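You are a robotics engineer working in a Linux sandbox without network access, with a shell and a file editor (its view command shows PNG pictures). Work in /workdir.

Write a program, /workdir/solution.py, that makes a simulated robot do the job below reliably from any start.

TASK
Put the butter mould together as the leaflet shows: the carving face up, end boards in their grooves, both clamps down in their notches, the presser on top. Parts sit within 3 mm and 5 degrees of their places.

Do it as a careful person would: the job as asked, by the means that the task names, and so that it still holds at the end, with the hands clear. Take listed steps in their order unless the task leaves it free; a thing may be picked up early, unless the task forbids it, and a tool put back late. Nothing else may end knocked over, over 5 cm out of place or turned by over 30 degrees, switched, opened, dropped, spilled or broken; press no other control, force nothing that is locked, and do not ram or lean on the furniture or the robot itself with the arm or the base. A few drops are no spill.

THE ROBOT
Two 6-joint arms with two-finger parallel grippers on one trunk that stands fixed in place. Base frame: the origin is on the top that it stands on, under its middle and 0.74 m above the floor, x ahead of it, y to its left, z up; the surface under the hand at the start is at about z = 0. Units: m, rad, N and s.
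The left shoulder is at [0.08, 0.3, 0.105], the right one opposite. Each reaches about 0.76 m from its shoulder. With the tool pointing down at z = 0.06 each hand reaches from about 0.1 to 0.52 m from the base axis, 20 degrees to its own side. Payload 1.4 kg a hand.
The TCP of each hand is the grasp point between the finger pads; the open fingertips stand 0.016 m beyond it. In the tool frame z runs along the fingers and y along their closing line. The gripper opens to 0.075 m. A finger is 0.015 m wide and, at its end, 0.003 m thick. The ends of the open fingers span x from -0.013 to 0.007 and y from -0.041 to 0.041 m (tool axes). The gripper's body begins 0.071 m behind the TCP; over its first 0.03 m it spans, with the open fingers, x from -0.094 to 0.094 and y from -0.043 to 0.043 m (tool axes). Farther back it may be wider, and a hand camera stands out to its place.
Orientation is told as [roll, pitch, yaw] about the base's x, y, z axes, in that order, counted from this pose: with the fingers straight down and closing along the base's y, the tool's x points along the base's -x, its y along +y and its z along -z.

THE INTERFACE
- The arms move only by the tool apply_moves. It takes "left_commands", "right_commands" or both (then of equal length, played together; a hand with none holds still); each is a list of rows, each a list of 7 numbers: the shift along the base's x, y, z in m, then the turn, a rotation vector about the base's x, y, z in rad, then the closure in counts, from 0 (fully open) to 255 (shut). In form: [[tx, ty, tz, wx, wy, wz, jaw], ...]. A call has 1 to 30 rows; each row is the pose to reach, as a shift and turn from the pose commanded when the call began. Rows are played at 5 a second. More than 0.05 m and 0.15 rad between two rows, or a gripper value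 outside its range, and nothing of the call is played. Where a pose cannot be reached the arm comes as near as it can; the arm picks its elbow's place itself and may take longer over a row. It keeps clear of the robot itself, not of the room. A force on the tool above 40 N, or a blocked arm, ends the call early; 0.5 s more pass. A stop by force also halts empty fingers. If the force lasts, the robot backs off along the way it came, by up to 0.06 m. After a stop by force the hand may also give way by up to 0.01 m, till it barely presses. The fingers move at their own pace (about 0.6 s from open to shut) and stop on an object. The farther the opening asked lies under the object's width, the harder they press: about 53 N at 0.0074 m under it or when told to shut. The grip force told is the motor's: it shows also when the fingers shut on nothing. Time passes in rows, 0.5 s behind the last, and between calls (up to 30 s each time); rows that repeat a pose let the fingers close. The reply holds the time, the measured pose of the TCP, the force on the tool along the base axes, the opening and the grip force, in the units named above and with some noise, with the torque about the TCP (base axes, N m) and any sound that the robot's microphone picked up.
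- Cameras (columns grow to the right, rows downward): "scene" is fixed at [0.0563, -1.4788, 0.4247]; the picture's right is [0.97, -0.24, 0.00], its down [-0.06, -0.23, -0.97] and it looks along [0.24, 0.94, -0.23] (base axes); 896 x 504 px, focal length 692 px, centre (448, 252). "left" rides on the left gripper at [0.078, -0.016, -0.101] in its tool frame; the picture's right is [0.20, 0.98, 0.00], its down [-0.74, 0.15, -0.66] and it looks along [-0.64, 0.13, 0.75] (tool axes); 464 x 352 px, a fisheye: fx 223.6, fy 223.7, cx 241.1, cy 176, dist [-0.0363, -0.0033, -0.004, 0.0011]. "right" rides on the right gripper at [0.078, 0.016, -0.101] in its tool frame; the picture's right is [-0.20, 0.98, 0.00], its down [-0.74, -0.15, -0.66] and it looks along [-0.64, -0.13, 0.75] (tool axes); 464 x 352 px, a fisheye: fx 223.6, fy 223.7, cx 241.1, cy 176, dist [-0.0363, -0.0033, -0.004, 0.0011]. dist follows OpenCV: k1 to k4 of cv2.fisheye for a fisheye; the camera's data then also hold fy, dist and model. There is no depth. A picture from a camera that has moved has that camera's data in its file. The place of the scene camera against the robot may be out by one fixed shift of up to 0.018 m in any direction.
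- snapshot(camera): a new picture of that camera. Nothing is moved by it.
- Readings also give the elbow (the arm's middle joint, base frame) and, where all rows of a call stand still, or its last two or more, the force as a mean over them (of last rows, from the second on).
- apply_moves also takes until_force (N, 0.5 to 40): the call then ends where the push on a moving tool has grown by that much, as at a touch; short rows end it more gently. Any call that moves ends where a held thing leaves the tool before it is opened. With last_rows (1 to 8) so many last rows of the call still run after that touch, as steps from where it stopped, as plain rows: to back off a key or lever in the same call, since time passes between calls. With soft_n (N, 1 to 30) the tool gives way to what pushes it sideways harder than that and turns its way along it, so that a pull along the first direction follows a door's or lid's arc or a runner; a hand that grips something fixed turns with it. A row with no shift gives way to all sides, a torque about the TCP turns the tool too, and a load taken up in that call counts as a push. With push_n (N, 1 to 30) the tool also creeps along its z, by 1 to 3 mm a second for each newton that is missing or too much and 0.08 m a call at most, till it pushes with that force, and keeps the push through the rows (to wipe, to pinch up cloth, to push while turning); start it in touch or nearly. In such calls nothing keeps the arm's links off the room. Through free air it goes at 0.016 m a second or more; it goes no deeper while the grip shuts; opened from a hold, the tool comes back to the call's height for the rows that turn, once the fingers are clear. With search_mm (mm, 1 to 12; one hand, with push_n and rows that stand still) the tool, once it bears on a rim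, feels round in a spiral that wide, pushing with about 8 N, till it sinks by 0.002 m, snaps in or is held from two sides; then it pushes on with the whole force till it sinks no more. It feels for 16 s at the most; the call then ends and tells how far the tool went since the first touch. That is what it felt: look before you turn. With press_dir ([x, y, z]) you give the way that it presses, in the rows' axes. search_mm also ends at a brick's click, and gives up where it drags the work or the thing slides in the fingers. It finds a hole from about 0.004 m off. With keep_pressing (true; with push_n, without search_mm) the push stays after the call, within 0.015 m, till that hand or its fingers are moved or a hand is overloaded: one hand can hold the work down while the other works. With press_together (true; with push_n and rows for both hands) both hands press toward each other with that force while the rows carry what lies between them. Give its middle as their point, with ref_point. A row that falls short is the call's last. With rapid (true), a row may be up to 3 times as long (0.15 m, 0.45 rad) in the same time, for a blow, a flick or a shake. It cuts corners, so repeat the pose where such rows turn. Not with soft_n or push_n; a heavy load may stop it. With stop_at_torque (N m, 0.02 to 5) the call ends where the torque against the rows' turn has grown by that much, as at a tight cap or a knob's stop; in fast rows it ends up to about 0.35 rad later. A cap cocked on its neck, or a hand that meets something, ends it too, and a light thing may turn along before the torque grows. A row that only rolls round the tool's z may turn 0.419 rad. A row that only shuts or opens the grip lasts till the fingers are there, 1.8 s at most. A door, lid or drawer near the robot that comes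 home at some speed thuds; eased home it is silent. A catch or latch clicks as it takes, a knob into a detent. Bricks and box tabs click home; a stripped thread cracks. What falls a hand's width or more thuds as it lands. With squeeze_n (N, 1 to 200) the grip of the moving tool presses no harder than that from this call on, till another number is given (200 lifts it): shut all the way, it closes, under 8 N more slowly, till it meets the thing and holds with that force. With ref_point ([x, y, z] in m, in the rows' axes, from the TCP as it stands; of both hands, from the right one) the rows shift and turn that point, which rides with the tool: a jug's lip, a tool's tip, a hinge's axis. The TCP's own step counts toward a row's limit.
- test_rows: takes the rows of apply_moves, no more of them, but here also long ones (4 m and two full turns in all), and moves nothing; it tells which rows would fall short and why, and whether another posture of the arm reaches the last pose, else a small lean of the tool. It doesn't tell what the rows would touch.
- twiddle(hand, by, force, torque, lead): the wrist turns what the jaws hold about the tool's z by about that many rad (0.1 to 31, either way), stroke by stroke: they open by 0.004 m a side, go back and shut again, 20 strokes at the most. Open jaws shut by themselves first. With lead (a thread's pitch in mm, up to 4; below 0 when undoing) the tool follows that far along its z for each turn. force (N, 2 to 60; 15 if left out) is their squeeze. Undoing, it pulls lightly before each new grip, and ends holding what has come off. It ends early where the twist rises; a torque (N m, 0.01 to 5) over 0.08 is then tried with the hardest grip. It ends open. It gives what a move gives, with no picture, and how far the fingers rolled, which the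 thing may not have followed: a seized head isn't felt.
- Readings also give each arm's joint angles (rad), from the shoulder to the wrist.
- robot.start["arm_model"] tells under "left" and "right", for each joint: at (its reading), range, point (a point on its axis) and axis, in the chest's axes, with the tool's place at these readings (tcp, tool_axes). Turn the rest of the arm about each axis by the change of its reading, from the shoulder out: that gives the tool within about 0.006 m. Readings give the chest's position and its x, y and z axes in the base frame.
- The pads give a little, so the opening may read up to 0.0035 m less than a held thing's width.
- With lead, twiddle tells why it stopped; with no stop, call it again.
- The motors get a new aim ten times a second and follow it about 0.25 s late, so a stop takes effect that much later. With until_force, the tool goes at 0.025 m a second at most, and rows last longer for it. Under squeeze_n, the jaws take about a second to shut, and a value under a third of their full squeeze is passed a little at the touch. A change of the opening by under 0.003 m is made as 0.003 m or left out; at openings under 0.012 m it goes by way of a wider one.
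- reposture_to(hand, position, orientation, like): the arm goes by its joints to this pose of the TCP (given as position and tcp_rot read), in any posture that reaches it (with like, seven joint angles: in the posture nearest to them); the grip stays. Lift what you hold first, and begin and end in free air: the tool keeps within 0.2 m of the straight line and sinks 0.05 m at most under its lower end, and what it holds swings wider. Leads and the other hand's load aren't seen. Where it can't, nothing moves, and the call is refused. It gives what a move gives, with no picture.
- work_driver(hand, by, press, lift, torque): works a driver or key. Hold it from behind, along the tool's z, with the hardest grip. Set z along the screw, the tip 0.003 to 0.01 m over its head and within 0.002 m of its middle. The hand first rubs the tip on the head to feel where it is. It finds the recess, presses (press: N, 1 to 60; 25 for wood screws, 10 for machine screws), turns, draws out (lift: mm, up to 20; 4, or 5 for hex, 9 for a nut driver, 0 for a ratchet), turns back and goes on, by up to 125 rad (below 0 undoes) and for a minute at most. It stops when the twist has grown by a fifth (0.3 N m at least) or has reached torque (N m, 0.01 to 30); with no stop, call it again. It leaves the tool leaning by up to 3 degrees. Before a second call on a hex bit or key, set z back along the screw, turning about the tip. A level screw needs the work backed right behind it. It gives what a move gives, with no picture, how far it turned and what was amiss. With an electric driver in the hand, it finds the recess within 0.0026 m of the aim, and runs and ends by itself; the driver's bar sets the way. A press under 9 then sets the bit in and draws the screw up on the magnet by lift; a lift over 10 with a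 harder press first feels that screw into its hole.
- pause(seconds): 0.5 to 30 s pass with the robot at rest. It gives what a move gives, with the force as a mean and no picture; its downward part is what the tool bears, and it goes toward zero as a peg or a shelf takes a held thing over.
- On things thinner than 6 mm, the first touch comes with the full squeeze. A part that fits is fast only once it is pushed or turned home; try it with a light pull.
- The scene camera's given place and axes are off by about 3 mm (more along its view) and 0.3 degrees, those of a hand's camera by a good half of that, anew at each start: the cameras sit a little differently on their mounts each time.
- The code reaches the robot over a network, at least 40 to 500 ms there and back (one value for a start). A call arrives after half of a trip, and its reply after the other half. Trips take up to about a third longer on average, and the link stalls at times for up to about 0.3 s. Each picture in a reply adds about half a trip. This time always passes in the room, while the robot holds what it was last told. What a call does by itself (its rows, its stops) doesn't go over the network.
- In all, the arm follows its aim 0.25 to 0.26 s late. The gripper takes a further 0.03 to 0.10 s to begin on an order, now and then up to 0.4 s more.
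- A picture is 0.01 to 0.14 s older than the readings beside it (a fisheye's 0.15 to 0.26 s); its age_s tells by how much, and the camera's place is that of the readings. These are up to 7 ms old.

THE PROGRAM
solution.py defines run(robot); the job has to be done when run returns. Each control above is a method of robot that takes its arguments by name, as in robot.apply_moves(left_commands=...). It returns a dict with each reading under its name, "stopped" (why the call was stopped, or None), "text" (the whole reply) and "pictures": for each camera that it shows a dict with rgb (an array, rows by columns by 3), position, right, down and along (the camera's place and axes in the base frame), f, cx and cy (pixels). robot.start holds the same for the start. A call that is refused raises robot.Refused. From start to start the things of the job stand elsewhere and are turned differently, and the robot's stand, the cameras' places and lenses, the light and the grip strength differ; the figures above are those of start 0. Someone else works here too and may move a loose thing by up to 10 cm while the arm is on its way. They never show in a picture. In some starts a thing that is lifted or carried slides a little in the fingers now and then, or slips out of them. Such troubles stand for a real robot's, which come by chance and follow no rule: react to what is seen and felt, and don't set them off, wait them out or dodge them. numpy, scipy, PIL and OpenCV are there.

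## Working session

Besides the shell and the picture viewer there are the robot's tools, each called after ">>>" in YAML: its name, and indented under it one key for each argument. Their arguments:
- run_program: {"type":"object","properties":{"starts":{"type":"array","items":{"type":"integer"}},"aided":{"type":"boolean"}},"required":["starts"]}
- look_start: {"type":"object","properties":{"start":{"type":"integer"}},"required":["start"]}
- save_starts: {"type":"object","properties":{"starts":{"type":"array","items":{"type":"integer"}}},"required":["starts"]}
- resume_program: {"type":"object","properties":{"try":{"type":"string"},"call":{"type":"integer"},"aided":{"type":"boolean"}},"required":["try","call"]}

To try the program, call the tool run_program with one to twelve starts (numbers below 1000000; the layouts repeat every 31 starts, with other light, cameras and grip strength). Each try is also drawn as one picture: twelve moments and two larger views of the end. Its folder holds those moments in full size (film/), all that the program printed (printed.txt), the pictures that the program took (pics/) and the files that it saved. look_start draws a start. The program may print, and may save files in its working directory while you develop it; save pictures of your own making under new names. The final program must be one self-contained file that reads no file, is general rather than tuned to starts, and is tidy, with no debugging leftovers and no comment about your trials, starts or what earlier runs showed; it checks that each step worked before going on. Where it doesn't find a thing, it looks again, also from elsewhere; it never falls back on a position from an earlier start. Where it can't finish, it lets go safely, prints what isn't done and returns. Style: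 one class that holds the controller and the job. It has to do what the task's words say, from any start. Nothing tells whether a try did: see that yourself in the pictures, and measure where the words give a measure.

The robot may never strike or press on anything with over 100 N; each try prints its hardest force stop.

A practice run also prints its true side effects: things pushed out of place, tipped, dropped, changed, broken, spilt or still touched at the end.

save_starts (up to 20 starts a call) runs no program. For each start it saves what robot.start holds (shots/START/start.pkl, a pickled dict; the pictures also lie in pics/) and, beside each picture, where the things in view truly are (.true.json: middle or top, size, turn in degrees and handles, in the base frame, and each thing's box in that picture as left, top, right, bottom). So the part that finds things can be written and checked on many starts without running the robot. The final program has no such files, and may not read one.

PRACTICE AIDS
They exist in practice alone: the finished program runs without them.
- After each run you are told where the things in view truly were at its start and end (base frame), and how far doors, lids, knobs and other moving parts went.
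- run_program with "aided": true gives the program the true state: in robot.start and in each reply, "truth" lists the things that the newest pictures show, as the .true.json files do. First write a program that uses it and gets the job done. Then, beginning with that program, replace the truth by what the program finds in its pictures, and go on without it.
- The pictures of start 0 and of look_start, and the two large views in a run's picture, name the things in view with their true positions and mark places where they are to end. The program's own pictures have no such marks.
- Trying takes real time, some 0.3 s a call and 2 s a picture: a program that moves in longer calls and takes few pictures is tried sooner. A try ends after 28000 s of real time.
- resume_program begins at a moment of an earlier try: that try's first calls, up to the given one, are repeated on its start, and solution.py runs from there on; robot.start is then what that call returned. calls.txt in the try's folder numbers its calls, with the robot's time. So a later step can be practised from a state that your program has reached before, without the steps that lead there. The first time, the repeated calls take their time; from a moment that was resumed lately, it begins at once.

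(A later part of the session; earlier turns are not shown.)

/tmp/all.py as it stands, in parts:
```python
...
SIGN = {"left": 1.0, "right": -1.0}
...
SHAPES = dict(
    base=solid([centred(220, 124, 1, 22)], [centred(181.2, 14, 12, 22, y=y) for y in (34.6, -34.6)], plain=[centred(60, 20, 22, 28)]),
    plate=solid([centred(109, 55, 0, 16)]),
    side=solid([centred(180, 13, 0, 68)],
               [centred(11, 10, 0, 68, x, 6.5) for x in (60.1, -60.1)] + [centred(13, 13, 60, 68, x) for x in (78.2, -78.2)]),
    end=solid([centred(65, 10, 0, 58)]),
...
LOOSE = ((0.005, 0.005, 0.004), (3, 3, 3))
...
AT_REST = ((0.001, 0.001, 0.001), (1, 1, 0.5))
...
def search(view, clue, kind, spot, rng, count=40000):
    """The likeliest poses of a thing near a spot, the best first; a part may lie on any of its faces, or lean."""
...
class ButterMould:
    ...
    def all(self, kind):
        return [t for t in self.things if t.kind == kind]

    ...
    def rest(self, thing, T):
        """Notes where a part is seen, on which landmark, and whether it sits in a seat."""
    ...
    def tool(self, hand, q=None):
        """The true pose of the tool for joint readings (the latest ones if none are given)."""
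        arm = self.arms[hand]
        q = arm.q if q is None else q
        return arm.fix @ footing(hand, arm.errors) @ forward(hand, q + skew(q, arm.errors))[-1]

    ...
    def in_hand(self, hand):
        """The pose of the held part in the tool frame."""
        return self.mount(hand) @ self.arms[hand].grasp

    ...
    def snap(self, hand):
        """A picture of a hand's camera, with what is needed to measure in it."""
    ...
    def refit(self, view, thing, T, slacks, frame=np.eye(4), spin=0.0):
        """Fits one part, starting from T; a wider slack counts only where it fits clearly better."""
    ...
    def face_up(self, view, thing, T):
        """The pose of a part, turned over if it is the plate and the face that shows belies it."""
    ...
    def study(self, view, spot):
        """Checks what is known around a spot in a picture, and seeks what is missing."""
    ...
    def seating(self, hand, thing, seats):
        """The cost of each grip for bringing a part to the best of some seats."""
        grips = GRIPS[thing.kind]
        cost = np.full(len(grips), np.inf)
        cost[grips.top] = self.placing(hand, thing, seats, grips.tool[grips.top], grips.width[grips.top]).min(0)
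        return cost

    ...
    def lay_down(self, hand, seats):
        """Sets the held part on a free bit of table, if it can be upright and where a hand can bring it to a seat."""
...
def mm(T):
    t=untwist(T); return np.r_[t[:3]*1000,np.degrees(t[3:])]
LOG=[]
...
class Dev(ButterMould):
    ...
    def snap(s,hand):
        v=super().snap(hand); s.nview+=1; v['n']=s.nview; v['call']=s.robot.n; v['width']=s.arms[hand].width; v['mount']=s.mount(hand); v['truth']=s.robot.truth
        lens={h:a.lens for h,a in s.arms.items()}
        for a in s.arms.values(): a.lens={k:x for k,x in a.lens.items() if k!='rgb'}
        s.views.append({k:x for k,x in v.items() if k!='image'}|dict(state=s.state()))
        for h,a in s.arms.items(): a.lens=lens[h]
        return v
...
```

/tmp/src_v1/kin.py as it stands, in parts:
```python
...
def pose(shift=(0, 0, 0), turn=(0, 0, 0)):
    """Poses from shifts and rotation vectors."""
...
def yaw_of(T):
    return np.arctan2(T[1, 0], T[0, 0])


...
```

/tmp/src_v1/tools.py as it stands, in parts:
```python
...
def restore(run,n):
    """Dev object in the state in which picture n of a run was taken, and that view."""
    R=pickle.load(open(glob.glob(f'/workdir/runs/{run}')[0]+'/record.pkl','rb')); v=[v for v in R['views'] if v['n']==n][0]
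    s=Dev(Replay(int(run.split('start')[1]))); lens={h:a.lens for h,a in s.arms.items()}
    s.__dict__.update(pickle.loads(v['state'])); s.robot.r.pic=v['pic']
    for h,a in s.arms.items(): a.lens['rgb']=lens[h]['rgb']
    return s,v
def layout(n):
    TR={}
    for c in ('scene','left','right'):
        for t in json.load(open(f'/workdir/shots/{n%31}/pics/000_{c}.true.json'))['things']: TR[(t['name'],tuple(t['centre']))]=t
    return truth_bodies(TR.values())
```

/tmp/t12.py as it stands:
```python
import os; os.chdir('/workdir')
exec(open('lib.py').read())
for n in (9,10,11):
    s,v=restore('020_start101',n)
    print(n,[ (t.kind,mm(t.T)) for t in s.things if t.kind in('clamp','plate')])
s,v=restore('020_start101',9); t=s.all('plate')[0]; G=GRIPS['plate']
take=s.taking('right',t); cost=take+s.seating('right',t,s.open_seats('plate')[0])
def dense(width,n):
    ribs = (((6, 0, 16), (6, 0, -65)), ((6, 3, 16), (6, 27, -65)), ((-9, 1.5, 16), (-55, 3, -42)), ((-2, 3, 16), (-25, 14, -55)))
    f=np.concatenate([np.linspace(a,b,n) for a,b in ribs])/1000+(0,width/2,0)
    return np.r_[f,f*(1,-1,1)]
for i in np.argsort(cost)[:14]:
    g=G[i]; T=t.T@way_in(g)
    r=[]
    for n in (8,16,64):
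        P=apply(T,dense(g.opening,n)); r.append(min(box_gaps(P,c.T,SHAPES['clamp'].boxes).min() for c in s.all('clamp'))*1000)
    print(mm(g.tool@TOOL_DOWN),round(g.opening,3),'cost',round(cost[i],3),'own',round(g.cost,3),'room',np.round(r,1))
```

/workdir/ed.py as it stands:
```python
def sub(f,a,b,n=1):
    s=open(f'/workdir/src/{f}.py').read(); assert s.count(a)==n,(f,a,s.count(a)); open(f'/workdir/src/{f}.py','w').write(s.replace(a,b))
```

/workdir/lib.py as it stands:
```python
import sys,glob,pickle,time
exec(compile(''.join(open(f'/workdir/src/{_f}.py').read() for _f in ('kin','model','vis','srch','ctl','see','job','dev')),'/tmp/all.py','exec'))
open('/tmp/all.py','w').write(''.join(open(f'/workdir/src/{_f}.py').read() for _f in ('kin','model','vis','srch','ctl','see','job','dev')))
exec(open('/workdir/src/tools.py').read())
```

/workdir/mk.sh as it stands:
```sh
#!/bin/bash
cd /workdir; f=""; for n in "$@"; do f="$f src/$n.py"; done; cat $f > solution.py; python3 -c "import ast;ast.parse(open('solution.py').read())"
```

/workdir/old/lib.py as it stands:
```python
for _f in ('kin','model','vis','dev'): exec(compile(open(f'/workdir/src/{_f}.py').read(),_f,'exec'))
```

```bash
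cd /workdir && python3 - <<'E'
from ed import sub
sub('model','''def way_in(grips):''','''def about_middle(kind, turns):
    """Poses in a part's own frame that turn it about its middle."""
    return pose(SHAPES[kind].middle) @ pose(turn=turns) @ pose(-SHAPES[kind].middle)


def way_in(grips):''')
sub('model','''KNOB = (0, 0.027, 0.04)
''','''KNOB = (0, 0.027, 0.04)
# Turns after which a part looks much the same: a side differs only by its grooves and notches, an end board is nearly square.
LOOKALIKES = dict(side=np.pi * np.eye(3), end=np.outer((1, -1), (0, np.pi / 2, 0)))
''')
sub('see','''        found = self.refit(view, thing, thing.T, (AT_REST, LOOSE))
        evidence =''','''        found = self.refit(view, thing, thing.T, (AT_REST, LOOSE))
        if thing.kind == "end" and thing.place is None:
            turned = self.refit(view, thing, max(thing.T @ about_middle("end", LOOKALIKES["end"]), key=lambda T: T[2, 2]), [LOOSE])
            found = turned if turned.score > found.score + 3 else found
        evidence =''')
sub('see','''            return T @ pose(2 * shape.middle, (np.pi, 0, 0))
''','''            return T @ about_middle("plate", (np.pi, 0, 0))
''')
sub('see','''        flips = pose(shape.middle) @ pose(turn=np.pi * np.eye(4, 3, -1)) @ pose(-shape.middle)
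        guesses = [T @ flip for T in search(view, clue, thing.kind, spot, self.rng) for flip in flips[:4 if thing.kind == "side" else 1]]
''','''        turns = about_middle(thing.kind, np.array([(0, 0, 0), *LOOKALIKES.get(thing.kind, ())]))
        guesses = [T @ turn for T in search(view, clue, thing.kind, spot, self.rng) for turn in turns]
''')
sub('see','''        for found in sorted(fits, key=lambda found: -found.score):
''','''        for found in sorted(fits, key=lambda found: -found.score - 2 * abs(found.T[2, 2])):
''')
sub('see','''                turned = thing.kind in ("end", "plate") and found.T[2, 2] < 0
                thing.sought = 0
                return self.rest(thing, self.face_up(view, thing, found.T @ flips[int(turned)]))
''','''                flip = about_middle(thing.kind, (np.pi * (thing.kind in ("end", "plate") and found.T[2, 2] < 0), 0, 0))
                thing.sought = 0
                return self.rest(thing, self.face_up(view, thing, found.T @ flip))
''')
sub('job','''        """Sets the held part on a free bit of table, if it can be upright and where a hand can bring it to a seat."""
''','''        """Sets the held part on the table between the two boards: if it can be, upright and where a hand can bring it to a seat."""
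''')
sub('job','''        x, y, yaw = self.rng.uniform((0.15, -0.5, -np.pi), (0.45, 0.5, np.pi), (count, 3)).T
''','''        right, left = sorted(self.all(kind)[0].T[1, 3] for kind in ("rack", "tray"))
        x, y, yaw = self.rng.uniform((0.15, right, -np.pi), (0.45, left, np.pi), (count, 3)).T
''')
E
grep -n "def pose" -A8 src/kin.py; python3 - <<'E'
import os; os.chdir('/workdir')
exec(open('lib.py').read())
for n in range(31):
    try: L=layout(n)
    except Exception as e: print(n,'none'); continue
    print(n,[(b['kind'],(b['T'][:2,3]*1000).round().tolist(),round(np.degrees(yaw_of(b['T'])))) for b in L if b['kind'] in('rack','tray','base')])
E
```

```text
28:def pose(shift=(0, 0, 0), turn=(0, 0, 0)):
29-    """Poses from shifts and rotation vectors."""
30-    shift, turn = np.broadcast_arrays(np.asarray(shift, float), np.asarray(turn, float))
31-    T = np.zeros(shift.shape[:-1] + (4, 4))
32-    T[..., :3, :3] = Rotation.from_rotvec(turn.reshape(-1, 3).copy()).as_matrix().reshape(turn.shape + (3,))
33-    T[..., :3, 3], T[..., 3, 3] = shift, 1
34-    return T
35-
36-
0 [('base', [343.0, -142.0], -41), ('rack', [374.0, 222.0], -87), ('tray', [380.0, -435.0], -90)]
1 [('base', [320.0, -152.0], 64), ('rack', [395.0, 205.0], -101), ('tray', [380.0, -435.0], -90)]
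2 [('base', [271.0, -89.0], -21), ('rack', [358.0, 279.0], -64), ('tray', [330.0, -435.0], -90)]
3 [('base', [304.0, -128.0], -131), ('rack', [349.0, 250.0], -85), ('tray', [330.0, -485.0], -90)]
4 [('base', [321.0, 279.0], 4), ('tray', [380.0, -135.0], -90), ('rack', [408.0, 524.0], -86)]
5 [('base', [253.0, -99.0], 156), ('rack', [366.0, 250.0], -69), ('tray', [330.0, -385.0], -90)]
6 [('base', [186.0, -106.0], 130), ('rack', [296.0, 260.0], -82), ('tray', [280.0, -435.0], -90)]
7 [('base', [248.0, -98.0], 159), ('rack', [320.0, 244.0], -78), ('tray', [280.0, -485.0], -90)]
8 [('base', [240.0, -55.0], 174), ('rack', [388.0, 250.0], -81), ('tray', [380.0, -335.0], -90)]
9 [('base', [306.0, 240.0], 70), ('tray', [380.0, -135.0], -90), ('rack', [410.0, 583.0], -78)]
10 [('base', [247.0, 219.0], 28), ('tray', [330.0, -185.0], -90), ('rack', [365.0, 543.0], -94)]
11 [('base', [252.0, -78.0], 162), ('rack', [307.0, 284.0], -65), ('tray', [280.0, -435.0], -90)]
12 [('base', [300.0, -163.0], -97), ('rack', [404.0, 247.0], -92), ('tray', [380.0, -435.0], -90)]
13 [('base', [178.0, -96.0], 61), ('rack', [341.0, 282.0], -72), ('tray', [330.0, -435.0], -90)]
14 [('base', [306.0, -131.0], 79), ('rack', [398.0, 249.0], -103), ('tray', [380.0, -435.0], -90)]
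15 [('base', [308.0, 221.0], -25), ('tray', [377.0, -239.0], -91), ('rack', [411.0, 499.0], -91)]
16 [('base', [290.0, -111.0], -21), ('rack', [352.0, 237.0], -92), ('tray', [330.0, -485.0], -90)]
17 [('base', [308.0, -151.0], -33), ('rack', [378.0, 220.0], -119), ('tray', [380.0, -435.0], -90)]
18 [('base', [304.0, -138.0], -128), ('rack', [416.0, 242.0], -110), ('tray', [380.0, -435.0], -90)]
19 [('base', [194.0, -79.0], -42), ('rack', [279.0, 265.0], -89), ('tray', [280.0, -435.0], -90)]
20 [('base', [351.0, 195.0], -14), ('tray', [380.0, -135.0], -90), ('rack', [398.0, 492.0], -104)]
21 [('base', [329.0, -117.0], 57), ('rack', [401.0, 245.0], -85), ('tray', [380.0, -435.0], -90)]
22 [('base', [238.0, -189.0], 59), ('rack', [307.0, 210.0], -93), ('tray', [280.0, -485.0], -90)]
23 [('base', [308.0, -140.0], 115), ('rack', [393.0, 250.0], -118), ('tray', [380.0, -435.0], -90)]
24 [('base', [307.0, -82.0], 171), ('rack', [404.0, 272.0], -61), ('tray', [380.0, -335.0], -90)]
25 [('base', [294.0, -72.0], 180), ('rack', [388.0, 312.0], -93), ('tray', [380.0, -335.0], -90)]
26 [('base', [314.0, 218.0], -5), ('tray', [380.0, -135.0], -90), ('rack', [423.0, 491.0], -92)]
27 [('base', [252.0, -84.0], -170), ('rack', [317.0, 216.0], -112), ('tray', [280.0, -435.0], -90)]
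28 [('base', [274.0, -84.0], 156), ('rack', [347.0, 212.0], -94), ('tray', [330.0, -485.0], -90)]
29 [('base', [349.0, 251.0], -121), ('tray', [380.0, -135.0], -90), ('rack', [394.0, 567.0], -107)]
30 [('base', [296.0, 294.0], -103), ('tray', [380.0, -135.0], -90), ('rack', [402.0, 599.0], -81)]
```

```bash
cd /workdir && python3 - <<'E'
from ed import sub
sub('job','''self.rng.uniform((0.15, right, -np.pi), (0.45, left, np.pi), (count, 3)).T''','''self.rng.uniform((0.15, right - 0.1, -np.pi), (0.45, left + 0.1, np.pi), (count, 3)).T''')
sub('job','''Sets the held part on the table between the two boards: if it can be, upright and where a hand can bring it to a seat.''','''Sets the held part on a free bit of table by the two boards: if it can be, upright and where a hand can bring it to a seat.''')
E
python3 /tmp/t12.py; cat > /tmp/t14.py <<'E'
import os; os.chdir('/workdir')
exec(open('lib.py').read())
s,v=restore('021_start115',71)
print('base',mm(s.base.T)); seat=s.task[1]; t=s.task[0]
print('seat',mm(s.base.T@seat[0]))
for h in SIGN: 
    c=s.seating(h,t,seat); print(h,c.min(),(c<0.3).sum())
s,v=restore('021_start115',72)
class Stop(Exception): pass
def travel(hand,q): print(mm(s.tool(hand,q)@s.in_hand(hand))); raise Stop
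s.travel=travel
for k in range(5):
    try: s.lay_down('left',s.task[1])
    except Stop: pass
for n in (35,):
    s,v=restore('021_start112',n); t=[t for t in s.all('end') if t.lost][0]
    s.study(s.snap(v['hand']),t.T[:2,3]); print(LOG[-3:])
E
python3 /tmp/t14.py
```

```text
9 [('clamp', array([ 282.05, -407.35,    8.  ,    0.11,   -0.1 ,  -91.24])), ('clamp', array([ 285.3 , -275.18,    8.01,    0.37,   -0.39,  -91.28])), ('plate', array([ 335.42, -430.86,   10.19,    3.39,   -1.45,   90.13]))]
10 [('clamp', array([ 282.85, -406.29,    8.  ,   -0.15,    0.12,  -91.37])), ('clamp', array([ 285.71, -274.78,    8.  ,    0.04,   -0.06,  -91.25])), ('plate', array([ 336.58, -430.97,    9.32,    1.96,   -0.27,   90.33]))]
11 [('clamp', array([ 282.84, -405.52,    7.97,   -0.27,    0.31,  -91.26])), ('clamp', array([ 285.6 , -274.44,    8.  ,   -0.  ,   -0.  ,  -91.28])), ('plate', array([196.38,  -3.88, 117.56,   1.26,  -1.68,   0.43]))]
[  0.    0.   17.5   0.    0.  180. ] 0.069 cost 0.181 own 0.0 room [-0.7 -1.4 -1.9]
[  0.    0.   17.5   0.    0.  180. ] 0.063 cost 0.183 own 0.06 room [0.7 1.6 0.7]
[ -1.39   0.    18.14  -7.85   0.   179.83] 0.069 cost 0.186 own 0.013 room [ 0.1 -1.3 -1.4]
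[ -1.39   0.    18.14  -7.85   0.   179.83] 0.063 cost 0.187 own 0.073 room [0.9 1.7 0.9]
[ 2.78  0.   18.65  0.   10.    0.  ] 0.063 cost 0.192 own 0.086 room [1.2 1.7 1.2]
[ 4.14  0.   19.05  0.   15.    0.  ] 0.063 cost 0.195 own 0.099 room [1.5 1.7 1.2]
[  1.39  -0.    18.14   7.85  -0.   179.83] 0.069 cost 0.195 own 0.013 room [-0.5 -1.5 -1.8]
[  1.39  -0.    18.14   7.85  -0.   179.83] 0.063 cost 0.197 own 0.073 room [0.6 1.5 0.6]
[ 2.78  0.   18.65  0.   10.    0.  ] 0.069 cost 0.198 own 0.026 room [ 0.8 -1.3 -1.4]
[ 1.39  0.   18.14  0.    5.    0.  ] 0.069 cost 0.202 own 0.013 room [-0.1 -1.2 -1.4]
[ 1.39  0.   18.14  0.    5.    0.  ] 0.063 cost 0.203 own 0.073 room [1.  1.8 1. ]
[  2.78  -0.    18.65  15.69  -0.   179.32] 0.069 cost 0.209 own 0.026 room [-0.6 -1.6 -1.9]
[-15.26   0.    17.5    0.     0.   180.  ] 0.063 cost 0.21 own 0.098 room [1.1 0.9 0.8]
[  2.78  -0.    18.65  15.69  -0.   179.32] 0.063 cost 0.211 own 0.086 room [0.5 1.4 0.5]
base [175.73 -29.11   0.     0.     0.     1.72]
seat [ 97.57 -31.45  42.     0.     0.    91.72]
left 0.8494589847371309 0
right 0.4952057831456457 0
[368.05  17.06 120.35  -6.6   -2.39  39.76]
[334.54   7.51 119.44  -5.52  -0.01  72.48]
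[380.09  32.93 118.9   -8.52   6.05 173.65]
[ 366.21    9.29  120.27    3.9    -7.74 -131.78]
[ 349.09    3.2   120.47    1.93   -5.91 -119.03]
['  fit 0 pic 36 call 1 left rack:0.98/43 end:1.00/13 s 52.0 d [1.63 0.82 0.81 0.21 0.1  0.03]', '  end? match 0.97 cover 19 score 14 colour 0.86 room 5 @ 1', 'FOUND end [329.23 214.04  21.4   -9.91   6.12 -88.06] @ 1']
```

```bash
cd /workdir && python3 - <<'E'
from ed import sub
sub('model','''200 * np.maximum(-0.002 - room, 0)''','''160 * np.maximum(-0.001 - room, 0)''')
E
python3 /tmp/t12.py | sed -n 4,7p; ./mk.sh kin model vis srch ctl see job dev exp7; cat /tmp/many.sh; /tmp/many.sh 21:side,end 8:clamp 2>&1 | tail -8; ./mk.sh kin model vis srch ctl see job dev exp9
```

```text
[  0.    0.   17.5   0.    0.  180. ] 0.063 cost 0.183 own 0.06 room [0.7 1.6 0.7]
[ -1.39   0.    18.14  -7.85   0.   179.83] 0.063 cost 0.187 own 0.073 room [0.9 1.7 0.9]
[ 2.78  0.   18.65  0.   10.    0.  ] 0.063 cost 0.192 own 0.086 room [1.2 1.7 1.2]
[ 4.14  0.   19.05  0.   15.    0.  ] 0.063 cost 0.195 own 0.099 room [1.5 1.7 1.2]
#!/bin/bash
# args: list of "N:kinds"
for a in "$@"; do n=${a%%:*}; k=${a#*:}; o=$(timeout 280 python3 /workdir/fake.py $n $k 2>&1); echo "$a $(echo "$o" | grep -c 'hand over') ho, $(echo "$o" | grep -c LIMIT) lim | $(echo "$o" | grep -E 'TROUBLE|Error' | cut -c1-70| sed 's/@.*//' | sort | uniq -c | tr '\n' ';') $(echo "$o" | grep -E 'together|Not done|^calls' | tr '\n' ' ')"; done
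21:side,end 2 ho, 0 lim |  The butter mould is together. calls 161 pics 0 t 398.90000000000026 cpu 44 
8:clamp 1 ho, 0 lim |  The butter mould is together. calls 143 pics 0 t 358.10000000000025 cpu 33 
```

>>> run_program:
  starts: [112,115,117,118,119,120,121,122,123,124]
  aided: true

```text
start 112: the program ran to its end; ended at 634 s after 288 calls; force stops 0; side effects: none; picture: runs/022_start112/film.png
truly, at the start (base frame, m): butter mould base middle [0.194, -0.079, 0.014], turned -42.0 degrees; grooved mould side middle [0.184, 0.264, 0.042], turned 91.0 degrees; mould end board middle [0.333, 0.324, 0.037], turned -89.0 degrees; mould clamp middle [0.18, -0.369, 0.034], turned -90.0 degrees; grooved mould side middle [0.254, 0.265, 0.042], turned 91.0 degrees; mould end board middle [0.335, 0.208, 0.037], turned -89.0 degrees; mould clamp middle [0.18, -0.501, 0.034], turned -90.0 degrees; carved print plate middle [0.253, -0.287, 0.015], turned 123.0 degrees; butter presser middle [0.367, -0.422, 0.038], turned 95.0 degrees; mould side board middle [0.279, 0.265, 0.009], turned -89.0 degrees; mould presser board middle [0.28, -0.435, 0.008], turned -90.0 degrees; butter mould leaflet middle [0.527, -0.51, 0.133], turned -90.0 degrees; linen napkin middle [0.831, -0.212, 0.14], its own corners [[0.673, -0.367, 0.141], [0.975, -0.369, 0.14], [0.983, -0.066, 0.142], [0.681, -0.063, 0.14]], 100% lying open; small blue t-shirt middle [0.225, -0.695, 0.035], its own corners (two of the hem, then the upper outer ends) [[0.158, -0.695, 0.002], [0.213, -0.692, 0.002], [0.259, -0.79, 0.001], [0.171, -0.618, 0.001]], the middle of its top edge [0.33, -0.707, 0.004], 21% lying open
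truly, at the end (base frame, m): butter mould base middle [0.193, -0.079, 0.014], turned -43.0 degrees; grooved mould side middle [0.217, -0.054, 0.046], turned 137.0 degrees; mould end board middle [0.149, -0.039, 0.051], turned 47.0 degrees; mould clamp middle [0.25, -0.132, 0.068], turned 47.0 degrees; grooved mould side middle [0.17, -0.105, 0.046], turned -43.0 degrees; mould end board middle [0.237, -0.12, 0.051], turned -133.0 degrees; mould clamp middle [0.135, -0.026, 0.068], turned 47.0 degrees; carved print plate middle [0.193, -0.079, 0.03], turned -43.0 degrees; butter presser middle [0.193, -0.079, 0.098], turned 137.0 degrees; mould presser board middle [0.28, -0.435, 0.008], turned -90.0 degrees; mould side board middle [0.278, 0.265, 0.009], turned -89.0 degrees; butter mould leaflet middle [0.527, -0.51, 0.133], turned -90.0 degrees; small blue t-shirt middle [0.225, -0.695, 0.035], its own corners (two of the hem, then the upper outer ends) [[0.158, -0.695, 0.002], [0.213, -0.692, 0.002], [0.259, -0.79, 0.001], [0.171, -0.618, 0.001]], the middle of its top edge [0.33, -0.707, 0.004], 21% lying open
Trying again, as the side slipped out of the left hand
Trying again, as the end slipped out of the left hand
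Trying again, as the presser slipped out of the right hand
Trying again, as the presser lies otherwise than was thought
Trying again, as the presser is not where it was
The butter mould is together.

start 115: the program ran to its end; ended at 694 s after 284 calls; force stops 0; side effects: none; picture: runs/022_start115/film.png
truly, at the start (base frame, m): butter mould base middle [0.238, -0.189, 0.014], turned 59.0 degrees; grooved mould side middle [0.212, 0.216, 0.042], turned 87.0 degrees; mould end board middle [0.365, 0.265, 0.037], turned -93.0 degrees; mould clamp middle [0.18, -0.419, 0.034], turned -90.0 degrees; grooved mould side middle [0.282, 0.212, 0.042], turned 87.0 degrees; mould end board middle [0.358, 0.149, 0.037], turned -93.0 degrees; mould clamp middle [0.18, -0.551, 0.034], turned -90.0 degrees; carved print plate middle [0.255, -0.485, 0.016], turned -90.0 degrees; butter presser middle [0.358, -0.485, 0.038], turned -90.0 degrees; mould side board middle [0.307, 0.21, 0.009], turned -93.0 degrees; mould presser board middle [0.28, -0.485, 0.008], turned -90.0 degrees; small blue t-shirt middle [0.225, -0.745, 0.035], its own corners (two of the hem, then the upper outer ends) [[0.158, -0.745, 0.002], [0.213, -0.742, 0.002], [0.259, -0.84, 0.001], [0.171, -0.668, 0.001]], the middle of its top edge [0.33, -0.757, 0.004], 21% lying open; butter mould leaflet middle [0.527, -0.56, 0.133], turned -90.0 degrees
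truly, at the end (base frame, m): butter mould base middle [0.176, -0.044, 0.014], turned 1.0 degrees; grooved mould side middle [0.177, -0.079, 0.046], turned 1.0 degrees; mould end board middle [0.116, -0.046, 0.051], turned -89.0 degrees; mould clamp middle [0.098, -0.046, 0.068], turned 91.0 degrees; grooved mould side middle [0.175, -0.01, 0.046], turned -179.0 degrees; mould end board middle [0.236, -0.044, 0.051], turned 91.0 degrees; mould clamp middle [0.254, -0.043, 0.068], turned 91.0 degrees; carved print plate middle [0.177, -0.044, 0.03], turned 1.0 degrees; butter presser middle [0.176, -0.044, 0.098], turned 1.0 degrees; mould presser board middle [0.28, -0.485, 0.008], turned -90.0 degrees; mould side board middle [0.307, 0.21, 0.009], turned -93.0 degrees; butter mould leaflet middle [0.527, -0.56, 0.133], turned -90.0 degrees; small blue t-shirt middle [0.225, -0.745, 0.035], its own corners (two of the hem, then the upper outer ends) [[0.158, -0.745, 0.002], [0.213, -0.742, 0.002], [0.259, -0.84, 0.001], [0.171, -0.668, 0.001]], the middle of its top edge [0.33, -0.757, 0.004], 21% lying open
Trying again, as the side slipped out of the left hand
Trying again, as the end slipped out of the left hand
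Trying again, as the clamp slipped out of the right hand
The butter mould is together.

start 117: the program ran to its end; ended at 926 s after 341 calls; force stops 0; side effects: none; picture: runs/022_start117/film.png
truly, at the start (base frame, m): butter mould base middle [0.307, -0.082, 0.014], turned 171.0 degrees; grooved mould side middle [0.321, 0.226, 0.042], turned 119.0 degrees; mould end board middle [0.424, 0.349, 0.037], turned -61.0 degrees; mould clamp middle [0.28, -0.269, 0.034], turned -90.0 degrees; grooved mould side middle [0.382, 0.26, 0.042], turned 119.0 degrees; mould end board middle [0.48, 0.248, 0.037], turned -61.0 degrees; mould clamp middle [0.28, -0.401, 0.034], turned -90.0 degrees; carved print plate middle [0.347, -0.258, 0.016], turned 117.0 degrees; butter presser middle [0.428, -0.401, 0.038], turned -94.0 degrees; mould side board middle [0.404, 0.272, 0.009], turned -61.0 degrees; mould presser board middle [0.38, -0.335, 0.008], turned -90.0 degrees; butter mould leaflet middle [0.627, -0.41, 0.133], turned -90.0 degrees; small blue t-shirt middle [0.325, -0.595, 0.035], its own corners (two of the hem, then the upper outer ends) [[0.258, -0.595, 0.002], [0.313, -0.592, 0.002], [0.359, -0.69, 0.001], [0.271, -0.518, 0.001]], the middle of its top edge [0.43, -0.607, 0.004], 21% lying open
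truly, at the end (base frame, m): butter mould base middle [0.201, -0.042, 0.014], turned -179.0 degrees; grooved mould side middle [0.202, -0.077, 0.046], turned 1.0 degrees; mould end board middle [0.141, -0.043, 0.051], turned -89.0 degrees; mould clamp middle [0.279, -0.041, 0.068], turned -89.0 degrees; grooved mould side middle [0.2, -0.008, 0.046], turned -179.0 degrees; mould end board middle [0.261, -0.041, 0.051], turned -89.0 degrees; mould clamp middle [0.123, -0.043, 0.068], turned 91.0 degrees; carved print plate middle [0.201, -0.042, 0.03], turned 1.0 degrees; butter presser middle [0.202, -0.042, 0.098], turned 1.0 degrees; small blue t-shirt middle [0.325, -0.595, 0.035], its own corners (two of the hem, then the upper outer ends) [[0.258, -0.595, 0.002], [0.313, -0.592, 0.002], [0.359, -0.69, 0.001], [0.271, -0.518, 0.001]], the middle of its top edge [0.43, -0.607, 0.004], 21% lying open; mould presser board middle [0.38, -0.335, 0.008], turned -90.0 degrees; mould side board middle [0.404, 0.272, 0.009], turned -61.0 degrees; butter mould leaflet middle [0.627, -0.41, 0.133], turned -90.0 degrees
Trying again, as the base is not where it was
Trying again, as the base is not where it was
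Trying again, as the base is not where it was
Trying again, as the base is not where it was
Trying again, as the base is not where it was
Trying again, as the base is not where it was
Trying again, as the side slipped out of the left hand
Trying again, as the clamp is not where it was
Trying again, as the clamp slipped out of the left hand
Trying again, as the clamp slipped out of the right hand
Trying again, as the hands cannot meet at the clamp
The butter mould is together.

start 118: the program ran to its end; ended at 944 s after 361 calls; force stops 0; side effects: none; picture: runs/022_start118/film.png
truly, at the start (base frame, m): butter mould base middle [0.294, -0.072, 0.014], turned 180.0 degrees; grooved mould side middle [0.293, 0.317, 0.042], turned 87.0 degrees; mould end board middle [0.446, 0.367, 0.037], turned -93.0 degrees; mould clamp middle [0.28, -0.269, 0.034], turned -90.0 degrees; grooved mould side middle [0.363, 0.313, 0.042], turned 87.0 degrees; mould end board middle [0.44, 0.251, 0.037], turned -93.0 degrees; mould clamp middle [0.28, -0.401, 0.034], turned -90.0 degrees; carved print plate middle [0.355, -0.335, 0.016], turned -90.0 degrees; butter presser middle [0.458, -0.335, 0.038], turned -90.0 degrees; mould side board middle [0.388, 0.312, 0.009], turned -93.0 degrees; mould presser board middle [0.38, -0.335, 0.008], turned -90.0 degrees; butter mould leaflet middle [0.631, -0.417, 0.133], turned -90.0 degrees; small blue t-shirt middle [0.325, -0.595, 0.035], its own corners (two of the hem, then the upper outer ends) [[0.258, -0.595, 0.002], [0.313, -0.592, 0.002], [0.359, -0.69, 0.001], [0.271, -0.518, 0.001]], the middle of its top edge [0.43, -0.607, 0.004], 21% lying open
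truly, at the end (base frame, m): butter mould base middle [0.204, -0.042, 0.014], turned -179.0 degrees; grooved mould side middle [0.205, -0.076, 0.046], turned 1.0 degrees; mould end board middle [0.264, -0.041, 0.051], turned 91.0 degrees; mould clamp middle [0.126, -0.044, 0.068], turned 91.0 degrees; grooved mould side middle [0.203, -0.007, 0.046], turned -179.0 degrees; mould end board middle [0.143, -0.044, 0.051], turned -89.0 degrees; mould clamp middle [0.282, -0.04, 0.068], turned 91.0 degrees; carved print plate middle [0.204, -0.042, 0.03], turned 1.0 degrees; butter presser middle [0.204, -0.041, 0.098], turned 1.0 degrees; mould presser board middle [0.379, -0.335, 0.008], turned -90.0 degrees; small blue t-shirt middle [0.325, -0.595, 0.035], its own corners (two of the hem, then the upper outer ends) [[0.258, -0.595, 0.002], [0.313, -0.592, 0.002], [0.359, -0.69, 0.001], [0.271, -0.518, 0.001]], the middle of its top edge [0.43, -0.607, 0.004], 21% lying open; mould side board middle [0.387, 0.312, 0.009], turned -93.0 degrees; butter mould leaflet middle [0.631, -0.417, 0.133], turned -90.0 degrees
Trying again, as the plate slipped out of the right hand
Trying again, as the side slipped out of the left hand
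Trying again, as the end slipped out of the left hand
Trying again, as the end does not enter its seat
The butter mould is together.

start 119: the program ran to its end; ended at 845 s after 315 calls; force stops 0; side effects: none; picture: runs/022_start119/film.png
truly, at the start (base frame, m): butter mould base middle [0.314, 0.218, 0.014], turned -5.0 degrees; grooved mould side middle [0.328, 0.495, 0.042], turned 88.0 degrees; mould end board middle [0.48, 0.546, 0.037], turned -92.0 degrees; mould clamp middle [0.28, -0.069, 0.034], turned -90.0 degrees; grooved mould side middle [0.398, 0.492, 0.042], turned 88.0 degrees; mould end board middle [0.475, 0.431, 0.037], turned -92.0 degrees; mould clamp middle [0.28, -0.201, 0.034], turned -90.0 degrees; carved print plate middle [0.434, -0.064, 0.016], turned -17.0 degrees; butter presser middle [0.451, -0.215, 0.038], turned 78.0 degrees; small blue t-shirt middle [0.325, -0.395, 0.035], its own corners (two of the hem, then the upper outer ends) [[0.258, -0.395, 0.002], [0.313, -0.392, 0.002], [0.359, -0.49, 0.001], [0.271, -0.318, 0.001]], the middle of its top edge [0.43, -0.407, 0.004], 21% lying open; mould presser board middle [0.38, -0.135, 0.008], turned -90.0 degrees; butter mould leaflet middle [0.63, -0.238, 0.133], turned -91.0 degrees; mould side board middle [0.423, 0.491, 0.009], turned -92.0 degrees
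truly, at the end (base frame, m): butter mould base middle [0.218, 0.093, 0.014], turned 46.0 degrees; grooved mould side middle [0.194, 0.117, 0.046], turned -134.0 degrees; mould clamp middle [0.272, 0.149, 0.068], turned -44.0 degrees; grooved mould side middle [0.243, 0.069, 0.046], turned 46.0 degrees; mould end board middle [0.177, 0.049, 0.051], turned 136.0 degrees; mould clamp middle [0.164, 0.037, 0.068], turned -44.0 degrees; butter presser middle [0.219, 0.093, 0.098], turned -134.0 degrees; small blue t-shirt middle [0.325, -0.395, 0.035], its own corners (two of the hem, then the upper outer ends) [[0.258, -0.395, 0.002], [0.313, -0.392, 0.002], [0.359, -0.49, 0.001], [0.271, -0.318, 0.001]], the middle of its top edge [0.43, -0.407, 0.004], 21% lying open; mould side board middle [0.422, 0.491, 0.009], turned -93.0 degrees; mould presser board middle [0.38, -0.135, 0.008], turned -90.0 degrees; butter mould leaflet middle [0.63, -0.238, 0.133], turned -91.0 degrees
Trying again, as the plate slipped out of the right hand
Trying again, as the side slipped out of the left hand
Trying again, as the side slipped out of the left hand
The butter mould is together.

start 120: the program ran to its end; ended at 784 s after 321 calls; force stops 0; side effects: none; picture: runs/022_start120/film.png
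truly, at the start (base frame, m): butter mould base middle [0.252, -0.084, 0.014], turned -170.0 degrees; grooved mould side middle [0.229, 0.251, 0.042], turned 68.0 degrees; mould end board middle [0.39, 0.249, 0.037], turned -112.0 degrees; mould clamp middle [0.18, -0.369, 0.034], turned -90.0 degrees; grooved mould side middle [0.294, 0.225, 0.042], turned 68.0 degrees; mould end board middle [0.346, 0.141, 0.037], turned -112.0 degrees; mould clamp middle [0.18, -0.501, 0.034], turned -90.0 degrees; carved print plate middle [0.249, -0.366, 0.016], turned -101.0 degrees; butter presser middle [0.358, -0.435, 0.038], turned -90.0 degrees; mould side board middle [0.317, 0.216, 0.009], turned -112.0 degrees; mould presser board middle [0.28, -0.435, 0.008], turned -90.0 degrees; butter mould leaflet middle [0.527, -0.51, 0.133], turned -90.0 degrees; linen napkin middle [0.831, -0.212, 0.14], its own corners [[0.673, -0.367, 0.141], [0.975, -0.369, 0.14], [0.983, -0.066, 0.142], [0.681, -0.063, 0.14]], 100% lying open; small blue t-shirt middle [0.225, -0.695, 0.035], its own corners (two of the hem, then the upper outer ends) [[0.158, -0.695, 0.002], [0.213, -0.692, 0.002], [0.259, -0.79, 0.001], [0.171, -0.618, 0.001]], the middle of its top edge [0.33, -0.707, 0.004], 21% lying open
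truly, at the end (base frame, m): butter mould base middle [0.201, -0.024, 0.014], turned -179.0 degrees; grooved mould side middle [0.202, -0.059, 0.046], turned 1.0 degrees; mould end board middle [0.142, -0.025, 0.051], turned 91.0 degrees; mould clamp middle [0.14, -0.375, 0.014], turned -89.0 degrees; grooved mould side middle [0.201, 0.011, 0.046], turned -179.0 degrees; mould clamp middle [0.124, -0.025, 0.068], turned 91.0 degrees; butter presser middle [0.358, -0.435, 0.038], turned -90.0 degrees; mould presser board middle [0.28, -0.435, 0.008], turned -90.0 degrees; mould side board middle [0.317, 0.216, 0.009], turned -112.0 degrees; butter mould leaflet middle [0.527, -0.51, 0.133], turned -90.0 degrees; small blue t-shirt middle [0.225, -0.695, 0.035], its own corners (two of the hem, then the upper outer ends) [[0.158, -0.695, 0.002], [0.213, -0.692, 0.002], [0.259, -0.79, 0.001], [0.171, -0.618, 0.001]], the middle of its top edge [0.33, -0.707, 0.004], 21% lying open
Trying again, as the clamp slipped out of the right hand
Trying again, as the clamp slipped out of the right hand
Trying again, as the fingers met something on their way to the clamp
Trying again, as no hand can get at the clamp
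Trying again, as the fingers met something on their way to the clamp
Trying again, as the fingers met something on their way to the clamp
Trying again, as the fingers met something on their way to the clamp
Trying again, as the fingers met something on their way to the clamp
Trying again, as the fingers met something on their way to the clamp
Trying again, as the fingers met something on their way to the clamp
Trying again, as the fingers met something on their way to the clamp
Not done, not in place: clamp, presser

start 121: the program ran to its end; ended at 672 s after 295 calls; force stops 0; side effects: none; picture: runs/022_start121/film.png
truly, at the start (base frame, m): butter mould base middle [0.274, -0.084, 0.014], turned 156.0 degrees; grooved mould side middle [0.252, 0.218, 0.042], turned 86.0 degrees; mould end board middle [0.406, 0.266, 0.037], turned -94.0 degrees; mould clamp middle [0.23, -0.419, 0.034], turned -90.0 degrees; grooved mould side middle [0.322, 0.214, 0.042], turned 86.0 degrees; mould end board middle [0.398, 0.15, 0.037], turned -94.0 degrees; mould clamp middle [0.23, -0.551, 0.034], turned -90.0 degrees; carved print plate middle [0.319, -0.577, 0.016], turned 85.0 degrees; butter presser middle [0.408, -0.485, 0.038], turned -90.0 degrees; mould side board middle [0.347, 0.212, 0.009], turned -94.0 degrees; mould presser board middle [0.33, -0.485, 0.008], turned -90.0 degrees; butter mould leaflet middle [0.584, -0.556, 0.133], turned -91.0 degrees
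truly, at the end (base frame, m): butter mould base middle [0.201, -0.018, 0.014], turned 179.0 degrees; grooved mould side middle [0.201, 0.017, 0.046], turned 179.0 degrees; mould end board middle [0.261, -0.018, 0.051], turned -91.0 degrees; mould clamp middle [0.123, -0.016, 0.068], turned 89.0 degrees; grooved mould side middle [0.2, -0.052, 0.046], turned -1.0 degrees; mould end board middle [0.14, -0.017, 0.051], turned -91.0 degrees; mould clamp middle [0.279, -0.018, 0.068], turned 89.0 degrees; butter presser middle [0.202, -0.017, 0.098], turned 0.0 degrees; mould presser board middle [0.33, -0.485, 0.008], turned -90.0 degrees; mould side board middle [0.346, 0.212, 0.009], turned -94.0 degrees; small blue t-shirt middle [0.275, -0.745, 0.035], its own corners (two of the hem, then the upper outer ends) [[0.208, -0.745, 0.002], [0.263, -0.742, 0.002], [0.309, -0.84, 0.001], [0.221, -0.668, 0.001]], the middle of its top edge [0.38, -0.757, 0.004], 21% lying open; butter mould leaflet middle [0.584, -0.556, 0.133], turned -91.0 degrees
Trying again, as the plate slipped out of the right hand
Trying again, as the end slipped out of the left hand
Trying again, as the end slipped out of the left hand
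Trying again, as the end is not where it was
Trying again, as the end is not where it was
The butter mould is together.

start 122: the program ran to its end; ended at 938 s after 373 calls; force stops 0; side effects: none; picture: runs/022_start122/film.png
truly, at the start (base frame, m): butter mould base middle [0.349, 0.251, 0.014], turned -121.0 degrees; grooved mould side middle [0.304, 0.596, 0.042], turned 73.0 degrees; mould end board middle [0.464, 0.606, 0.037], turned -107.0 degrees; mould clamp middle [0.28, -0.069, 0.034], turned -90.0 degrees; grooved mould side middle [0.371, 0.575, 0.042], turned 73.0 degrees; mould end board middle [0.429, 0.495, 0.037], turned -107.0 degrees; mould clamp middle [0.28, -0.201, 0.034], turned -90.0 degrees; carved print plate middle [0.35, -0.059, 0.016], turned 84.0 degrees; butter presser middle [0.454, -0.073, 0.038], turned 104.0 degrees; small blue t-shirt middle [0.325, -0.395, 0.035], its own corners (two of the hem, then the upper outer ends) [[0.258, -0.395, 0.002], [0.313, -0.392, 0.002], [0.359, -0.49, 0.001], [0.271, -0.318, 0.001]], the middle of its top edge [0.43, -0.407, 0.004], 21% lying open; mould presser board middle [0.38, -0.135, 0.008], turned -90.0 degrees; mould side board middle [0.394, 0.567, 0.009], turned -107.0 degrees; butter mould leaflet middle [0.627, -0.21, 0.133], turned -90.0 degrees
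truly, at the end (base frame, m): butter mould base middle [0.23, 0.106, 0.014], turned -149.0 degrees; grooved mould side middle [0.247, 0.077, 0.046], turned 31.0 degrees; mould end board middle [0.178, 0.075, 0.051], turned 121.0 degrees; mould clamp middle [0.296, 0.146, 0.068], turned -59.0 degrees; grooved mould side middle [0.212, 0.136, 0.046], turned -149.0 degrees; mould clamp middle [0.163, 0.066, 0.068], turned -59.0 degrees; butter presser middle [0.229, 0.105, 0.098], turned -149.0 degrees; small blue t-shirt middle [0.325, -0.395, 0.035], its own corners (two of the hem, then the upper outer ends) [[0.258, -0.395, 0.002], [0.313, -0.392, 0.002], [0.359, -0.49, 0.001], [0.271, -0.318, 0.001]], the middle of its top edge [0.43, -0.407, 0.004], 21% lying open; mould side board middle [0.395, 0.567, 0.009], turned -107.0 degrees; mould presser board middle [0.379, -0.135, 0.008], turned -90.0 degrees; butter mould leaflet middle [0.627, -0.21, 0.133], turned -90.0 degrees
Trying again, as the side slipped out of the left hand
Trying again, as the side slipped out of the left hand
Trying again, as the presser slipped out of the right hand
The butter mould is together.

start 123: the program ran to its end; ended at 834 s after 345 calls; force stops 1, the hardest at 46 N; side effects: none; picture: runs/022_start123/film.png
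truly, at the start (base frame, m): butter mould base middle [0.296, 0.294, 0.014], turned -103.0 degrees; grooved mould side middle [0.308, 0.584, 0.042], turned 99.0 degrees; mould end board middle [0.448, 0.664, 0.037], turned -81.0 degrees; mould clamp middle [0.28, -0.069, 0.034], turned -90.0 degrees; grooved mould side middle [0.377, 0.595, 0.042], turned 99.0 degrees; mould end board middle [0.465, 0.549, 0.037], turned -81.0 degrees; mould clamp middle [0.28, -0.201, 0.034], turned -90.0 degrees; carved print plate middle [0.355, -0.204, 0.016], turned -110.0 degrees; butter presser middle [0.458, -0.135, 0.038], turned -90.0 degrees; small blue t-shirt middle [0.325, -0.395, 0.035], its own corners (two of the hem, then the upper outer ends) [[0.258, -0.395, 0.002], [0.313, -0.392, 0.002], [0.359, -0.49, 0.001], [0.271, -0.318, 0.001]], the middle of its top edge [0.43, -0.407, 0.004], 21% lying open; mould presser board middle [0.38, -0.135, 0.008], turned -90.0 degrees; butter mould leaflet middle [0.631, -0.224, 0.133], turned -91.0 degrees; mould side board middle [0.402, 0.599, 0.009], turned -81.0 degrees
truly, at the end (base frame, m): butter mould base middle [0.217, 0.109, 0.014], turned -134.0 degrees; grooved mould side middle [0.242, 0.085, 0.046], turned 46.0 degrees; mould end board middle [0.258, 0.153, 0.051], turned 136.0 degrees; mould clamp middle [0.271, 0.165, 0.068], turned -44.0 degrees; grooved mould side middle [0.192, 0.133, 0.046], turned -134.0 degrees; mould clamp middle [0.163, 0.053, 0.068], turned -44.0 degrees; butter presser middle [0.217, 0.11, 0.098], turned 47.0 degrees; small blue t-shirt middle [0.325, -0.395, 0.035], its own corners (two of the hem, then the upper outer ends) [[0.258, -0.395, 0.002], [0.313, -0.392, 0.002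], [0.359, -0.49, 0.001], [0.271, -0.318, 0.001]], the middle of its top edge [0.43, -0.407, 0.004], 21% lying open; mould side board middle [0.401, 0.599, 0.009], turned -82.0 degrees; mould presser board middle [0.38, -0.135, 0.008], turned -90.0 degrees; butter mould leaflet middle [0.631, -0.224, 0.133], turned -91.0 degrees
Trying again, as the plate slipped out of the right hand
Trying again, as the side slipped out of the left hand
Trying again, as the side slipped out of the left hand
Trying again, as the left arm was stopped: stopped in row 2 (left hand): the force on the tool passed its limit at 46 N (the readings are from after the stop); the commanded pose is now the measured one
Trying again, as the clamp does not sit in its seat
Trying again, as the presser lies otherwise than was thought
The butter mould is together.

start 124: the program ran to its end; ended at 837 s after 343 calls; force stops 0; side effects: none; picture: runs/022_start124/film.png
truly, at the start (base frame, m): butter mould base middle [0.343, -0.142, 0.014], turned -41.0 degrees; grooved mould side middle [0.279, 0.217, 0.042], turned 93.0 degrees; mould end board middle [0.426, 0.283, 0.037], turned -87.0 degrees; mould clamp middle [0.28, -0.369, 0.034], turned -90.0 degrees; grooved mould side middle [0.349, 0.221, 0.042], turned 93.0 degrees; mould end board middle [0.432, 0.168, 0.037], turned -87.0 degrees; mould clamp middle [0.28, -0.501, 0.034], turned -90.0 degrees; carved print plate middle [0.352, -0.409, 0.016], turned -64.0 degrees; butter presser middle [0.458, -0.435, 0.038], turned -90.0 degrees; mould side board middle [0.374, 0.222, 0.009], turned -87.0 degrees; mould presser board middle [0.38, -0.435, 0.008], turned -90.0 degrees; butter mould leaflet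 middle [0.627, -0.51, 0.133], turned -90.0 degrees; small blue t-shirt middle [0.325, -0.695, 0.035], its own corners (two of the hem, then the upper outer ends) [[0.258, -0.695, 0.002], [0.313, -0.692, 0.002], [0.359, -0.79, 0.001], [0.271, -0.618, 0.001]], the middle of its top edge [0.43, -0.707, 0.004], 21% lying open
truly, at the end (base frame, m): butter mould base middle [0.222, -0.031, 0.014], turned -2.0 degrees; grooved mould side middle [0.223, 0.003, 0.046], turned 178.0 degrees; mould end board middle [0.162, -0.03, 0.051], turned -92.0 degrees; mould clamp middle [0.144, -0.029, 0.068], turned 88.0 degrees; grooved mould side middle [0.221, -0.066, 0.046], turned -2.0 degrees; mould end board middle [0.282, -0.033, 0.051], turned -92.0 degrees; mould clamp middle [0.3, -0.033, 0.068], turned 88.0 degrees; butter presser middle [0.222, -0.032, 0.098], turned -2.0 degrees; mould presser board middle [0.38, -0.435, 0.008], turned -90.0 degrees; mould side board middle [0.372, 0.222, 0.009], turned -86.0 degrees; small blue t-shirt middle [0.325, -0.695, 0.035], its own corners (two of the hem, then the upper outer ends) [[0.258, -0.695, 0.002], [0.313, -0.692, 0.002], [0.359, -0.79, 0.001], [0.271, -0.618, 0.001]], the middle of its top edge [0.43, -0.707, 0.004], 21% lying open; butter mould leaflet middle [0.627, -0.51, 0.133], turned -90.0 degrees
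Trying again, as the end slipped out of the left hand
Trying again, as the end slipped out of the left hand
Trying again, as the end is not where it was
Trying again, as the end is not where it was
Trying again, as the end is not where it was
Trying again, as the end lies otherwise than was thought
Trying again, as the end lies otherwise than was thought
Trying again, as the presser slipped out of the right hand
The butter mould is together.
```

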